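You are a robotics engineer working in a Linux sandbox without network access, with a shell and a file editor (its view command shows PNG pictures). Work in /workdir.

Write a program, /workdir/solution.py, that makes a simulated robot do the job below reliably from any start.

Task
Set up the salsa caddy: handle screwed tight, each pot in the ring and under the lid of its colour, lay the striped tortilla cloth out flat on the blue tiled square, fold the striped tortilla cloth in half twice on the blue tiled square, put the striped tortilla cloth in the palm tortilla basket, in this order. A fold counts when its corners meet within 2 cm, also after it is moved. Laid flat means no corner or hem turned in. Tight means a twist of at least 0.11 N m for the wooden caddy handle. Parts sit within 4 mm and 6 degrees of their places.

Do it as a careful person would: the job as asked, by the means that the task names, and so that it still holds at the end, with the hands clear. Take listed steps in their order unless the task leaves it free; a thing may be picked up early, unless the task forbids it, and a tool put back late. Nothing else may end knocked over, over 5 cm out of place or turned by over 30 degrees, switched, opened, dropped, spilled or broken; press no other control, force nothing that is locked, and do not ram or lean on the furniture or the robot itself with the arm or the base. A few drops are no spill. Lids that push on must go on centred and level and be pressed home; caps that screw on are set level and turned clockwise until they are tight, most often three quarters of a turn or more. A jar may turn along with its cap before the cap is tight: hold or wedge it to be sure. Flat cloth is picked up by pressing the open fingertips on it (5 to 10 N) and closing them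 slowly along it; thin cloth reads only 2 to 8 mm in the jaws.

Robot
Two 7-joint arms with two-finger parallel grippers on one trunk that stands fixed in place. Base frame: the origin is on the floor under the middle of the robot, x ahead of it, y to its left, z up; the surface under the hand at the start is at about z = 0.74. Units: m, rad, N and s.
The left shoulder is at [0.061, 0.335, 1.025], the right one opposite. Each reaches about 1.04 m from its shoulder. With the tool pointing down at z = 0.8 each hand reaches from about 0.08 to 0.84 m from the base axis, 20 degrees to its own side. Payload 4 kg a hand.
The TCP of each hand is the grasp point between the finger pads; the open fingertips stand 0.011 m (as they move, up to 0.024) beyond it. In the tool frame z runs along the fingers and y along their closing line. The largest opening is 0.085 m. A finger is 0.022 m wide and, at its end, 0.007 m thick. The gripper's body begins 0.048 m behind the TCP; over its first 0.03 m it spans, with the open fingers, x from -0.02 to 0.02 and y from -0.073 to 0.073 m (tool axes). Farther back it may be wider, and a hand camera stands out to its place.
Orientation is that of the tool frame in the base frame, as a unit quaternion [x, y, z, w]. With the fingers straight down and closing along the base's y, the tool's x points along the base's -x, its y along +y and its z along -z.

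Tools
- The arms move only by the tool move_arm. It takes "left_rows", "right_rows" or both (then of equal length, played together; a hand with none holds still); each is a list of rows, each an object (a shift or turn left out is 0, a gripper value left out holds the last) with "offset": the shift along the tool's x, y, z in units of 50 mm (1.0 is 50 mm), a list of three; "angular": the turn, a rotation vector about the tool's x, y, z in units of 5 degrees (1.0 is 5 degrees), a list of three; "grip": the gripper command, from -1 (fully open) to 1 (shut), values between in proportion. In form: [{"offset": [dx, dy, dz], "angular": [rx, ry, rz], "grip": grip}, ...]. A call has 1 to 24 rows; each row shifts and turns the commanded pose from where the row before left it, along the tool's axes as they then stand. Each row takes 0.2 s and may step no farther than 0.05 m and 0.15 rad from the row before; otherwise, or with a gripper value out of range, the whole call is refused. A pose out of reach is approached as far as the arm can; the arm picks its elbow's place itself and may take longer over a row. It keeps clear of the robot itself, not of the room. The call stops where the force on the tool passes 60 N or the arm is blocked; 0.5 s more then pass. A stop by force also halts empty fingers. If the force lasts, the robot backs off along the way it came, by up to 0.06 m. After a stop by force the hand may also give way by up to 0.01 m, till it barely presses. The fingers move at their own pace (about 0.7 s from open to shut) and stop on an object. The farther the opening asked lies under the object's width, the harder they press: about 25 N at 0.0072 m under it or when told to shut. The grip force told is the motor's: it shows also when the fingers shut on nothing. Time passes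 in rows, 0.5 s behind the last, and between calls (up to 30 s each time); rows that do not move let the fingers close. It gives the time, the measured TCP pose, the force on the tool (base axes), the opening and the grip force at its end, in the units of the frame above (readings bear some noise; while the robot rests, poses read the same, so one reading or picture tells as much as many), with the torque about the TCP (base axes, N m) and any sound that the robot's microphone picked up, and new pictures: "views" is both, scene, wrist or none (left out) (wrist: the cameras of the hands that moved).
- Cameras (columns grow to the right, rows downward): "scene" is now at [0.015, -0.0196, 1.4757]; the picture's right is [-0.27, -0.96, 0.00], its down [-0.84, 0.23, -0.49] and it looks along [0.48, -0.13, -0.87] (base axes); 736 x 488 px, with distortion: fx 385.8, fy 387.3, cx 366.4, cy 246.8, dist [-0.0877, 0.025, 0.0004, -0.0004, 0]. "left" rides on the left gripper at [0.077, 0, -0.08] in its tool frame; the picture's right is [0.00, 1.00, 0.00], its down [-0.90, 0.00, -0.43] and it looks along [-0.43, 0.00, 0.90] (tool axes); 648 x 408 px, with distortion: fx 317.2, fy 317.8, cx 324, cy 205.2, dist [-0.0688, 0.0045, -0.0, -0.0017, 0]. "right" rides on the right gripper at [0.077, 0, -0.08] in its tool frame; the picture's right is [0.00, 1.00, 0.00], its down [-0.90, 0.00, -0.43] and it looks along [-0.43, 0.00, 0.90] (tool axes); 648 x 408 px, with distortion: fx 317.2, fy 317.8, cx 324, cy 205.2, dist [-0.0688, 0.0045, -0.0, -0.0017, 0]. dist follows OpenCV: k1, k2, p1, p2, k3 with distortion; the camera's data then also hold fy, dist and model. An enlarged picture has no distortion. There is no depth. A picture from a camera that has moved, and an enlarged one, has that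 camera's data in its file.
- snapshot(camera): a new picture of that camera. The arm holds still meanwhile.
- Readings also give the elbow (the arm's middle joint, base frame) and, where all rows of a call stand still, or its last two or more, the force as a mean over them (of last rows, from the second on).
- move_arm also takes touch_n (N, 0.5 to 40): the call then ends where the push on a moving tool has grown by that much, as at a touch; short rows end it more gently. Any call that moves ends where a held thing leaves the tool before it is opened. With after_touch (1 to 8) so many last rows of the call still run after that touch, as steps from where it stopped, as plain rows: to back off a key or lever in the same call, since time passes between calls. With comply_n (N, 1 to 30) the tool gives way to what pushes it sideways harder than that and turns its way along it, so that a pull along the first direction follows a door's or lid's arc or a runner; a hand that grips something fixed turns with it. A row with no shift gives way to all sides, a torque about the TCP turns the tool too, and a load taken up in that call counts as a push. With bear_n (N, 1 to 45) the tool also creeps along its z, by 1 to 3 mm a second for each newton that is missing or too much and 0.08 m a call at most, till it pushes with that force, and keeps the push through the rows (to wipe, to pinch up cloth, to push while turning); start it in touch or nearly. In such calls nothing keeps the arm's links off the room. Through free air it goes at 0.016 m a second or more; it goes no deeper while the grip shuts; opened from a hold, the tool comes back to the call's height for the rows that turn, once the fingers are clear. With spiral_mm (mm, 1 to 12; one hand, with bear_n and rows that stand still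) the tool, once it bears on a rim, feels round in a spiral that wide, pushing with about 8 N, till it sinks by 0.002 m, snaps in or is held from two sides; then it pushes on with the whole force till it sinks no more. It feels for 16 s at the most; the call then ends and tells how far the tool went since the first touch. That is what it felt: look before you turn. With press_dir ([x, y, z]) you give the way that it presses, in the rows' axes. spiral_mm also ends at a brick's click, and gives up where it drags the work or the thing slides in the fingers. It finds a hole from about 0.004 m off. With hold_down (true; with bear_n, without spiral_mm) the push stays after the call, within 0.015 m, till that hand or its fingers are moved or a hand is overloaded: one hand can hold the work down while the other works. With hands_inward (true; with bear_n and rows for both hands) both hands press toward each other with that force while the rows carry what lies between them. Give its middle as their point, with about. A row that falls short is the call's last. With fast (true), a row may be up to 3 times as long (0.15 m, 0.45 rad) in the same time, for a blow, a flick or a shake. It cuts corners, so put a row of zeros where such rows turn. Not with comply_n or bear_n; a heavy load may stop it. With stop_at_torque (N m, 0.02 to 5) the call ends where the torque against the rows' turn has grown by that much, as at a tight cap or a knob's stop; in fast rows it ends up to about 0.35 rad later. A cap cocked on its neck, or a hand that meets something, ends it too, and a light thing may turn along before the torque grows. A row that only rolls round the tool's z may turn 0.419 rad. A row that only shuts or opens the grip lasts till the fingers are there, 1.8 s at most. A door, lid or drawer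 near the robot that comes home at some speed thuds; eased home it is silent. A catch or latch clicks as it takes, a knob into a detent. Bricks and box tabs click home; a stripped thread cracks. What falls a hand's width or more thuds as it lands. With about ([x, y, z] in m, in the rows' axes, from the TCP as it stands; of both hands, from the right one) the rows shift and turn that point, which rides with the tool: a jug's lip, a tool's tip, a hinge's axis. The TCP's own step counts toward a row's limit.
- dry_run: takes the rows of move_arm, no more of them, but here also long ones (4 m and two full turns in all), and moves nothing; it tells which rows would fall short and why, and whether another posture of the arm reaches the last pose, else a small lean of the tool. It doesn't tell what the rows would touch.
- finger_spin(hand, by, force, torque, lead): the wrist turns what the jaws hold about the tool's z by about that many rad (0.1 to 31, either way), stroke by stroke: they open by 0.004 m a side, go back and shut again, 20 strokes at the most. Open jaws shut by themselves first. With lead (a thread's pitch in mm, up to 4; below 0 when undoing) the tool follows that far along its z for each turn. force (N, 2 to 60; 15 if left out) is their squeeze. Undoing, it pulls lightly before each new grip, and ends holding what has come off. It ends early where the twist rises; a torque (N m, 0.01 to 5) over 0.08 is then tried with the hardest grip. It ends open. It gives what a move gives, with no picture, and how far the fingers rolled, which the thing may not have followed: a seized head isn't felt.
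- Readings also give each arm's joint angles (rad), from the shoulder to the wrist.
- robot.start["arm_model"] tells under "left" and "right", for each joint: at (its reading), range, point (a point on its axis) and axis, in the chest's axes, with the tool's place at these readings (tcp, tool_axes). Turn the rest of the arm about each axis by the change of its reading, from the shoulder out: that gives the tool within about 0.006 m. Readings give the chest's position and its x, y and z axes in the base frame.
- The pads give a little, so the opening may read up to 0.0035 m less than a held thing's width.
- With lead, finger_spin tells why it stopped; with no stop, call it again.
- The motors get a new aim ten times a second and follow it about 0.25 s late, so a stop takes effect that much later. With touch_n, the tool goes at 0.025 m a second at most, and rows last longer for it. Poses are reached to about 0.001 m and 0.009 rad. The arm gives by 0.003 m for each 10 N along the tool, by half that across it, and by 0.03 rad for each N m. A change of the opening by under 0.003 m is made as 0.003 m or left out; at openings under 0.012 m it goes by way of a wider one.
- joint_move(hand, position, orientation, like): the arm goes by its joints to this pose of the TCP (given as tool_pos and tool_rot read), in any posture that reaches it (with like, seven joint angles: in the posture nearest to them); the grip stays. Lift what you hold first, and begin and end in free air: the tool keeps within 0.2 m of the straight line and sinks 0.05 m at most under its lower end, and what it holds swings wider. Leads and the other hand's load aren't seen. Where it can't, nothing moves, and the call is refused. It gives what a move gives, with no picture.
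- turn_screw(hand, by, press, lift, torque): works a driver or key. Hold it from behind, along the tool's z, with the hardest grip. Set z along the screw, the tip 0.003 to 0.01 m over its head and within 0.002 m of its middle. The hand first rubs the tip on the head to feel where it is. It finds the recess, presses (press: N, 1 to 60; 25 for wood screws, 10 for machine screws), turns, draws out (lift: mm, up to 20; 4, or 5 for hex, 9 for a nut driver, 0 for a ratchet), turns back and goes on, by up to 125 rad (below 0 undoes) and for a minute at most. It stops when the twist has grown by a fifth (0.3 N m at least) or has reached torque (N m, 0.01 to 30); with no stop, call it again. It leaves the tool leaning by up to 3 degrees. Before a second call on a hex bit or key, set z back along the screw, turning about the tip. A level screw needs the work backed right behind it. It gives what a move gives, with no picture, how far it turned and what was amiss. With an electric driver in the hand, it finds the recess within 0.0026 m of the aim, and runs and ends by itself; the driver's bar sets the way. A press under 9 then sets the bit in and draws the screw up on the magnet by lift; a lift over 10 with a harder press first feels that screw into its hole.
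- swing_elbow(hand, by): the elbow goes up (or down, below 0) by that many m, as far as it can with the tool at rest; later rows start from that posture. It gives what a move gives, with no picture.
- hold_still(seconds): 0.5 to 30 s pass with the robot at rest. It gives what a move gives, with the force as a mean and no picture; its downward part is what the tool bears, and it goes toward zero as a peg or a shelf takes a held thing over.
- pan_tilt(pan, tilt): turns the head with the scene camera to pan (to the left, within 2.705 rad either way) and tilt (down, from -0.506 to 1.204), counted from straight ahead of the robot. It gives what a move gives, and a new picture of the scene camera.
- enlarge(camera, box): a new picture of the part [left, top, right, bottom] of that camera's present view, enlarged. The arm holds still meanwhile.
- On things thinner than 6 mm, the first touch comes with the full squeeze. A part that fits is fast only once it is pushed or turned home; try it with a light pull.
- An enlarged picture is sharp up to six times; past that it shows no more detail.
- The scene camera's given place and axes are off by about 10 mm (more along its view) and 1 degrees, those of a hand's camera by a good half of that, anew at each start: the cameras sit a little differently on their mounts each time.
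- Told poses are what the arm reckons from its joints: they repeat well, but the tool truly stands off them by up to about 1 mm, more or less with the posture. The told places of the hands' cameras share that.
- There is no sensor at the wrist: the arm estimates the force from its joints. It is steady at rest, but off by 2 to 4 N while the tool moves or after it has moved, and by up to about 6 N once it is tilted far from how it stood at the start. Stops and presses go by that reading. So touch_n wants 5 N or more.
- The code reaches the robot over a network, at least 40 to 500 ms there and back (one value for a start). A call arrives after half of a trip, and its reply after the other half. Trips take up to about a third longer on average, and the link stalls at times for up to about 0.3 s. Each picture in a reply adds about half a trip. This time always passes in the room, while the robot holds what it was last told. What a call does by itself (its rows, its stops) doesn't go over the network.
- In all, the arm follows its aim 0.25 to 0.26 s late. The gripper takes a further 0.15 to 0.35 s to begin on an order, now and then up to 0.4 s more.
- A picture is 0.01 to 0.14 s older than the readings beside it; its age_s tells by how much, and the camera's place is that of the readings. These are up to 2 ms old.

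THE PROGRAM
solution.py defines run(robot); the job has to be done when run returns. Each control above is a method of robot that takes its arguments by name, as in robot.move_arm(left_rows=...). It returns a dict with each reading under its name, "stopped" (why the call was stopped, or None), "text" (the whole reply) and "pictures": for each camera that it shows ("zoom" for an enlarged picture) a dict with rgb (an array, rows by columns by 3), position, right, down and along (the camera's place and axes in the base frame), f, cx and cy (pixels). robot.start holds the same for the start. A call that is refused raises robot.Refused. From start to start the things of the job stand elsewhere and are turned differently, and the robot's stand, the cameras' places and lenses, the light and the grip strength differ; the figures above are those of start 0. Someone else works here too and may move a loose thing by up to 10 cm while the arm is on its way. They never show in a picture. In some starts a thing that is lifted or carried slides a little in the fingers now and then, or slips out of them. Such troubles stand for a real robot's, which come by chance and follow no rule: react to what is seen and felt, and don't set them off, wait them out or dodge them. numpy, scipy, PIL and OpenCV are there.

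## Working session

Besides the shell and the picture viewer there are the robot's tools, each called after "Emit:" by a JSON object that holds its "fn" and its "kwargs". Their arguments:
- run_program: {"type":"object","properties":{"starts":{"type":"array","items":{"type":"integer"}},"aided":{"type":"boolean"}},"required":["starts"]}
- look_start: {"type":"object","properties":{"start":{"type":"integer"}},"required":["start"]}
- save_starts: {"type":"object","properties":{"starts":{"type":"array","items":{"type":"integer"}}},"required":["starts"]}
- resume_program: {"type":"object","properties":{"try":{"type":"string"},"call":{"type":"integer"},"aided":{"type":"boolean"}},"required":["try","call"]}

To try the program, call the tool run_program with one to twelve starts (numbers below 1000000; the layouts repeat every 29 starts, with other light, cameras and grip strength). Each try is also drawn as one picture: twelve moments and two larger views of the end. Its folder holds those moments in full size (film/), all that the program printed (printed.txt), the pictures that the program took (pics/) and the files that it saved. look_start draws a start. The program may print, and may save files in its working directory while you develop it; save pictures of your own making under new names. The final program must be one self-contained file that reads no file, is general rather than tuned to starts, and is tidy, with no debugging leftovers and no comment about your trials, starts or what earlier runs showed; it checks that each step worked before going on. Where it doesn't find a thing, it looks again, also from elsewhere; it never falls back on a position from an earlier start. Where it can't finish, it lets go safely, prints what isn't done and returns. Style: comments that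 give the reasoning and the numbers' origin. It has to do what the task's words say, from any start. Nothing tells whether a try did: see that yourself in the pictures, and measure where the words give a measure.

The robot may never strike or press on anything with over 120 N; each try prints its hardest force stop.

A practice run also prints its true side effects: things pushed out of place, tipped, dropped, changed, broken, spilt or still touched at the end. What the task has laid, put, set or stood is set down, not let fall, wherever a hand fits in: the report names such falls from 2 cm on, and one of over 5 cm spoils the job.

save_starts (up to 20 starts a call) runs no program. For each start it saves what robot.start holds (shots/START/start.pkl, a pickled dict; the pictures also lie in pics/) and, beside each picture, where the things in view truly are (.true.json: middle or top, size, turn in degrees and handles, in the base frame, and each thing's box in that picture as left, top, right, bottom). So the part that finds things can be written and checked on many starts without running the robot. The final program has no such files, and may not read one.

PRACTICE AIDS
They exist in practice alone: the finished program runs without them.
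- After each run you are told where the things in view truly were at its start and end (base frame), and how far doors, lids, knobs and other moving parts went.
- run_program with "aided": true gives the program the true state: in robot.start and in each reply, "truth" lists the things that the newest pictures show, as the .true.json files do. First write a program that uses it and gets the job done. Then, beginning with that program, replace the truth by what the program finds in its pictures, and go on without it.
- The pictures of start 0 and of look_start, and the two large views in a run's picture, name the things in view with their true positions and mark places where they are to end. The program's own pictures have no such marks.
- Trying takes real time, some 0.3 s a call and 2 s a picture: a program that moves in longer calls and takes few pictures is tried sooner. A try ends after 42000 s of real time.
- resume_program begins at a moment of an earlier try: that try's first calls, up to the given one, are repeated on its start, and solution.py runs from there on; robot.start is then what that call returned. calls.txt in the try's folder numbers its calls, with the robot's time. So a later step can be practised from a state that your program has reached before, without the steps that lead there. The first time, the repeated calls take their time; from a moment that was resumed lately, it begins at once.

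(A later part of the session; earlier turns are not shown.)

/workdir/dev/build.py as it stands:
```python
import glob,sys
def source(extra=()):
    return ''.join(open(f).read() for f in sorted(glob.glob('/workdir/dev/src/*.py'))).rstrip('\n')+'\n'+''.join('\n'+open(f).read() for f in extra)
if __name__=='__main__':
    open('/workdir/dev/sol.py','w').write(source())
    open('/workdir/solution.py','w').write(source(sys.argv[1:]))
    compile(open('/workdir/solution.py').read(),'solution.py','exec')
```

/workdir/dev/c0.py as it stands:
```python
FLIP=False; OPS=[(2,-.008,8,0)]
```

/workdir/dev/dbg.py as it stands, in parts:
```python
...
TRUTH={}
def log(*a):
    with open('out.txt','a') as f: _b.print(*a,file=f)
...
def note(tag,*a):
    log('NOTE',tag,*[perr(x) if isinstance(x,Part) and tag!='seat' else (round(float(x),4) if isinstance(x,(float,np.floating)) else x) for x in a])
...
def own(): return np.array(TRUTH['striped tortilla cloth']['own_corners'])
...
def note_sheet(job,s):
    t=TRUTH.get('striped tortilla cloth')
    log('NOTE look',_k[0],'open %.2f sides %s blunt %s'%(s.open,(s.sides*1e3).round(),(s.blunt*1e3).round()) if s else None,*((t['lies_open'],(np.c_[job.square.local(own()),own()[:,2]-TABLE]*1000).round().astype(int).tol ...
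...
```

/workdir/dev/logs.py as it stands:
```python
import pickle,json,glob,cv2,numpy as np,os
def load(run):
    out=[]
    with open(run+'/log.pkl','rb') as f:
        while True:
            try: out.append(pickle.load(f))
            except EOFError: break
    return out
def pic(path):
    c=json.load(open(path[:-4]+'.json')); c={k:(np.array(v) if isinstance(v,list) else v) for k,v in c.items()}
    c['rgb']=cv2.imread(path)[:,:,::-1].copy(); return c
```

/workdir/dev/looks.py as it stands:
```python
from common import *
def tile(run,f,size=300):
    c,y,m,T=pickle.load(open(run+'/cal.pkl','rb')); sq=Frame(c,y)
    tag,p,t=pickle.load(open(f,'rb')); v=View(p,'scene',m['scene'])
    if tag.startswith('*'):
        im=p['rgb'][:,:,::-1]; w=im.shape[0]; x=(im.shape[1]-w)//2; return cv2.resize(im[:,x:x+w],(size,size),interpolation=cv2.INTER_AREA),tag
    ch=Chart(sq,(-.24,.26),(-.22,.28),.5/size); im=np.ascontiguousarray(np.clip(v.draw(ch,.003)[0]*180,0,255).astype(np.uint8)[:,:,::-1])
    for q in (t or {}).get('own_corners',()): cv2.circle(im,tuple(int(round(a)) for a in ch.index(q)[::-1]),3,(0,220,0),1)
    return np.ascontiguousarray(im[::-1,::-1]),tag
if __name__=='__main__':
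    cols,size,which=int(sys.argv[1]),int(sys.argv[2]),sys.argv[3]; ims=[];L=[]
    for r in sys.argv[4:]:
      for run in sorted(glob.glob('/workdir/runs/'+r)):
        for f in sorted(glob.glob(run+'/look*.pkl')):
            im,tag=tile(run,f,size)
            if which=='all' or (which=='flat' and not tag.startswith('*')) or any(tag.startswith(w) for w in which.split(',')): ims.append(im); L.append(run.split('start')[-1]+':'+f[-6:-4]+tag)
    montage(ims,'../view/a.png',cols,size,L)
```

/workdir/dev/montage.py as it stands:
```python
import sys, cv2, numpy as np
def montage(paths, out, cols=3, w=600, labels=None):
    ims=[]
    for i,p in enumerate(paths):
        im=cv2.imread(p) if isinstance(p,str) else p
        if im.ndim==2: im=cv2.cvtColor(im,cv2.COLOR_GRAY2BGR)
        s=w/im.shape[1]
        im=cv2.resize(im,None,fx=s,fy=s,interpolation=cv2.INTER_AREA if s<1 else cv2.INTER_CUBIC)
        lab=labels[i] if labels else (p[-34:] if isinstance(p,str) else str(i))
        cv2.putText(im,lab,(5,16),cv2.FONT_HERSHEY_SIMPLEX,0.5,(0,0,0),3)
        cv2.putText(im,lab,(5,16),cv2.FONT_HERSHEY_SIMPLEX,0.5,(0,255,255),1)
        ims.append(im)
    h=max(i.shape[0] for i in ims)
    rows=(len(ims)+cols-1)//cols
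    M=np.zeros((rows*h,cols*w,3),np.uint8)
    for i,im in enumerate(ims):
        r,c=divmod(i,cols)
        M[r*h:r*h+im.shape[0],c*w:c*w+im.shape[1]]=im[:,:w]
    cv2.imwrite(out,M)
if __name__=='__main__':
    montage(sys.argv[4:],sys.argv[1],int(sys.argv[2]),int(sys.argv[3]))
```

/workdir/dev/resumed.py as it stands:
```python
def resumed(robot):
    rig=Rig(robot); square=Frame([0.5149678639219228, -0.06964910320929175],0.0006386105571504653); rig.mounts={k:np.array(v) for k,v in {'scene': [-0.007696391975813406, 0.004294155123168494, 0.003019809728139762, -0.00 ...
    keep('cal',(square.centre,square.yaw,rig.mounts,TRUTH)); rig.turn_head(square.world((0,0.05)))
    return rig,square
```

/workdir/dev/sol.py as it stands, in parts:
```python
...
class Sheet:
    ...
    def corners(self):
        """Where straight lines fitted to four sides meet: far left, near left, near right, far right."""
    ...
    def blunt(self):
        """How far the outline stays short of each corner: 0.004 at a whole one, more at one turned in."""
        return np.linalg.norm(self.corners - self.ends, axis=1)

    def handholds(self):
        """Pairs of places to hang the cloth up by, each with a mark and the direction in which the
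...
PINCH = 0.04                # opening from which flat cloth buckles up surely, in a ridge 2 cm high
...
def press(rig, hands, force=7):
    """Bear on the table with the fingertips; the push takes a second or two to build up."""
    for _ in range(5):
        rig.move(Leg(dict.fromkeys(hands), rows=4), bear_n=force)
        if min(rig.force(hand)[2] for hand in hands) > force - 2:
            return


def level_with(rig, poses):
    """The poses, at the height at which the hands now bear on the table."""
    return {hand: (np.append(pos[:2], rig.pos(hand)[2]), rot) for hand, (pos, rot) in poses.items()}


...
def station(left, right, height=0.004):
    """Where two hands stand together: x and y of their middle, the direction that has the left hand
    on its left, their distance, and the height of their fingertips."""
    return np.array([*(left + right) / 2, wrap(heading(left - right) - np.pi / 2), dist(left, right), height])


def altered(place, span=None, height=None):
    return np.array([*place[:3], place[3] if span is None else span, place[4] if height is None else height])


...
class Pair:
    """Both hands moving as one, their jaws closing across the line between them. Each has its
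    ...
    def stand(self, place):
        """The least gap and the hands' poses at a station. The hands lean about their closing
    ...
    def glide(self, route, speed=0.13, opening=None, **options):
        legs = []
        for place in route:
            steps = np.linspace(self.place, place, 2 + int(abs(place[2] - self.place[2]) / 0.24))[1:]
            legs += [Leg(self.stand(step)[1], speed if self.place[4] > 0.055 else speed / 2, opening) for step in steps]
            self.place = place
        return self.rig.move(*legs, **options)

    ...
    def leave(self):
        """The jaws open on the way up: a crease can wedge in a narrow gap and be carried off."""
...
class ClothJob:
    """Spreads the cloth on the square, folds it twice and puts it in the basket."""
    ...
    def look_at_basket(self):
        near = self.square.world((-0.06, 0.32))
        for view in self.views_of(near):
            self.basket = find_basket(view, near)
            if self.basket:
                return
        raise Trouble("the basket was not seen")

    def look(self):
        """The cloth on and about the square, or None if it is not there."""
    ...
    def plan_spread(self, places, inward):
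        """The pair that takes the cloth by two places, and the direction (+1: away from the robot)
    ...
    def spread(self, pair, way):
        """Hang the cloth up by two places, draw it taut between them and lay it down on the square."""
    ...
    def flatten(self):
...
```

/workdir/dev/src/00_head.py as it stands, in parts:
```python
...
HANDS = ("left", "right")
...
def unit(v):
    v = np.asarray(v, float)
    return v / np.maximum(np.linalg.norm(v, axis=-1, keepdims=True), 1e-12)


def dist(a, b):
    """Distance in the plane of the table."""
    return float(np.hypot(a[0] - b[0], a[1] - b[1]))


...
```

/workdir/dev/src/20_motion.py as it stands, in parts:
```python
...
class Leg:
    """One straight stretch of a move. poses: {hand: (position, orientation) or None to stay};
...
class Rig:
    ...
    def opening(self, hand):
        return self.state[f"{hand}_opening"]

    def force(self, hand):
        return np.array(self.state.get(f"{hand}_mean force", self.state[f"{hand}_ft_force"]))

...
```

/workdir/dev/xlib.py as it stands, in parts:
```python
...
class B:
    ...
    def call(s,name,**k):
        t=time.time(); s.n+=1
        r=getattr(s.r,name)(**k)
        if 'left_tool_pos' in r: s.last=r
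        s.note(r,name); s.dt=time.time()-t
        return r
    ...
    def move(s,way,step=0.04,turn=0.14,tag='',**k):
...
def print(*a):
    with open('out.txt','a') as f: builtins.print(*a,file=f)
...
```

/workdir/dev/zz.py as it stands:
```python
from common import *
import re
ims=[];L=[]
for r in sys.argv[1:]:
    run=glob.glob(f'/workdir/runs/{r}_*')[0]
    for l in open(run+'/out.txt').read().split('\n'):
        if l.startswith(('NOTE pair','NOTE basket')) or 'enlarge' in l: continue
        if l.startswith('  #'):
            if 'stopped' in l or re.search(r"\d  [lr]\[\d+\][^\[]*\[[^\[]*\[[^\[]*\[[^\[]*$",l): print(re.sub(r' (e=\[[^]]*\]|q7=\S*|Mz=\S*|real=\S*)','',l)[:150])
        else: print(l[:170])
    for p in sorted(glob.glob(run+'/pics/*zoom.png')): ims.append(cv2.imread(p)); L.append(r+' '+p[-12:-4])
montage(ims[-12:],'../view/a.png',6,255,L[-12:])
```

Emit:
{"fn": "resume_program", "kwargs": {"try": "028_start76", "call": 402, "aided": true}}

```text
start 76: the program ran to its end; ended at 963 s after 23 calls; force stops 0; side effects: none; picture: runs/063_start76/film.png
truly, at the start (base frame, m): stone caddy base middle [0.658, -0.358, 0.756], turned 92.0 degrees; red salsa pot middle [0.455, -0.256, 0.765], turned -4.0 degrees; red pot lid middle [0.373, -0.584, 0.761], turned -153.0 degrees; green salsa pot middle [0.499, -0.383, 0.769], turned 38.0 degrees; green pot lid middle [0.346, -0.379, 0.763], turned 87.0 degrees; white cream pot middle [0.395, -0.47, 0.769], turned -126.0 degrees; white pot lid middle [0.37, -0.291, 0.763], turned 167.0 degrees; wooden caddy handle middle [0.455, -0.545, 0.81], turned -90.0 degrees; striped tortilla cloth middle [0.707, 0.329, 0.756], its own corners [[0.773, 0.249, 0.741], [0.765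, 0.332, 0.744], [0.699, 0.348, 0.766], [0.747, 0.293, 0.77]], 21% lying open; blue tiled square top [0.515, -0.07, 0.74], turned 90.0 degrees; tortilla basket top [0.446, 0.239, 0.745], turned -95.0 degrees; purple prep board middle [0.425, -0.425, 0.744], turned -90.0 degrees; palm tortilla basket middle [0.446, 0.239, 0.76], turned -95.0 degrees
truly, at the end (base frame, m): stone caddy base middle [0.65, -0.379, 0.756], turned 92.0 degrees; red salsa pot middle [0.586, -0.381, 0.779], turned -49.0 degrees; red pot lid middle [0.586, -0.382, 0.809], turned -148.0 degrees; green salsa pot middle [0.683, -0.433, 0.779], turned 26.0 degrees; green pot lid middle [0.683, -0.432, 0.809], turned 91.0 degrees; white cream pot middle [0.68, -0.322, 0.779], turned -105.0 degrees; white pot lid middle [0.679, -0.321, 0.809], turned 160.0 degrees; wooden caddy handle middle [0.65, -0.379, 0.82], turned -60.0 degrees; striped tortilla cloth middle [0.515, -0.055, 0.742], its own corners [[0.377, -0.196, 0.741], [0.622, -0.166, 0.751], [0.651, 0.079, 0.741], [0.375, 0.098, 0.741]], 91% lying open; blue tiled square top [0.515, -0.07, 0.74], turned 90.0 degrees; tortilla basket top [0.446, 0.239, 0.745], turned -95.0 degrees; purple prep board middle [0.425, -0.425, 0.744], turned -90.0 degrees; palm tortilla basket middle [0.446, 0.239, 0.76], turned -95.0 degrees
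```

```bash
cd /workdir/dev && python3 zz.py 063
```

```text
NOTE look 1 open 0.97 sides [287. 295. 290. 287.] blunt [ 4.  3.  4. 28.] 0.98 [[-144, -145, 1], [110, -101, 18], [147, 151, 1], [-144, 153, 1]]
NOTE pinch [0.0025] [2.6]
  #15 move_arm t=950.4  l[5] p=[0.468, -0.0187, 0.7658] F=[3.1, -1.3, 0.6] o=0.0015 g=0.7  
NOTE presser [-1.5  0.3  7.9] [ 0.6241 -0.1709  0.7654]
  #17 move_arm t=952.4  l[5] p=[0.4501, -0.001, 0.7697] F=[1.3, -1.6, -0.2] o=0.0 g=19.5 stopped in row 5 (left hand): the held thing left the tool; t
NOTE slipped
  #18 move_arm t=954.5  l[4] p=[0.45, -0.0011, 0.77] F=[1.3, -1.6, -0.5] o=0.04 g=0.0  
NOTE look 2 open 0.90 sides [275. 289. 280. 278.] blunt [ 1.  6.  0. 29.] 0.91 [[-138, -126, 1], [107, -96, 11], [136, 149, 1], [-140, 168, 1]]
```

View /workdir/view/a.png

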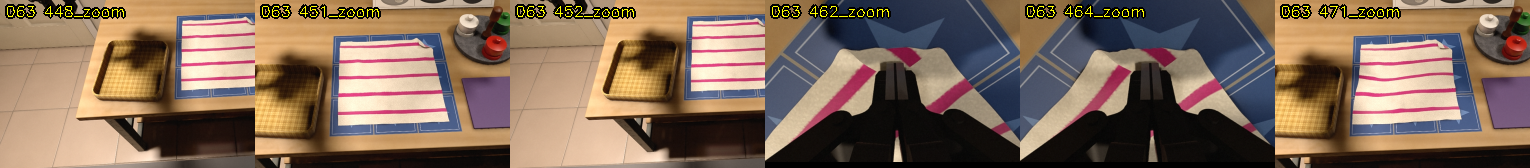

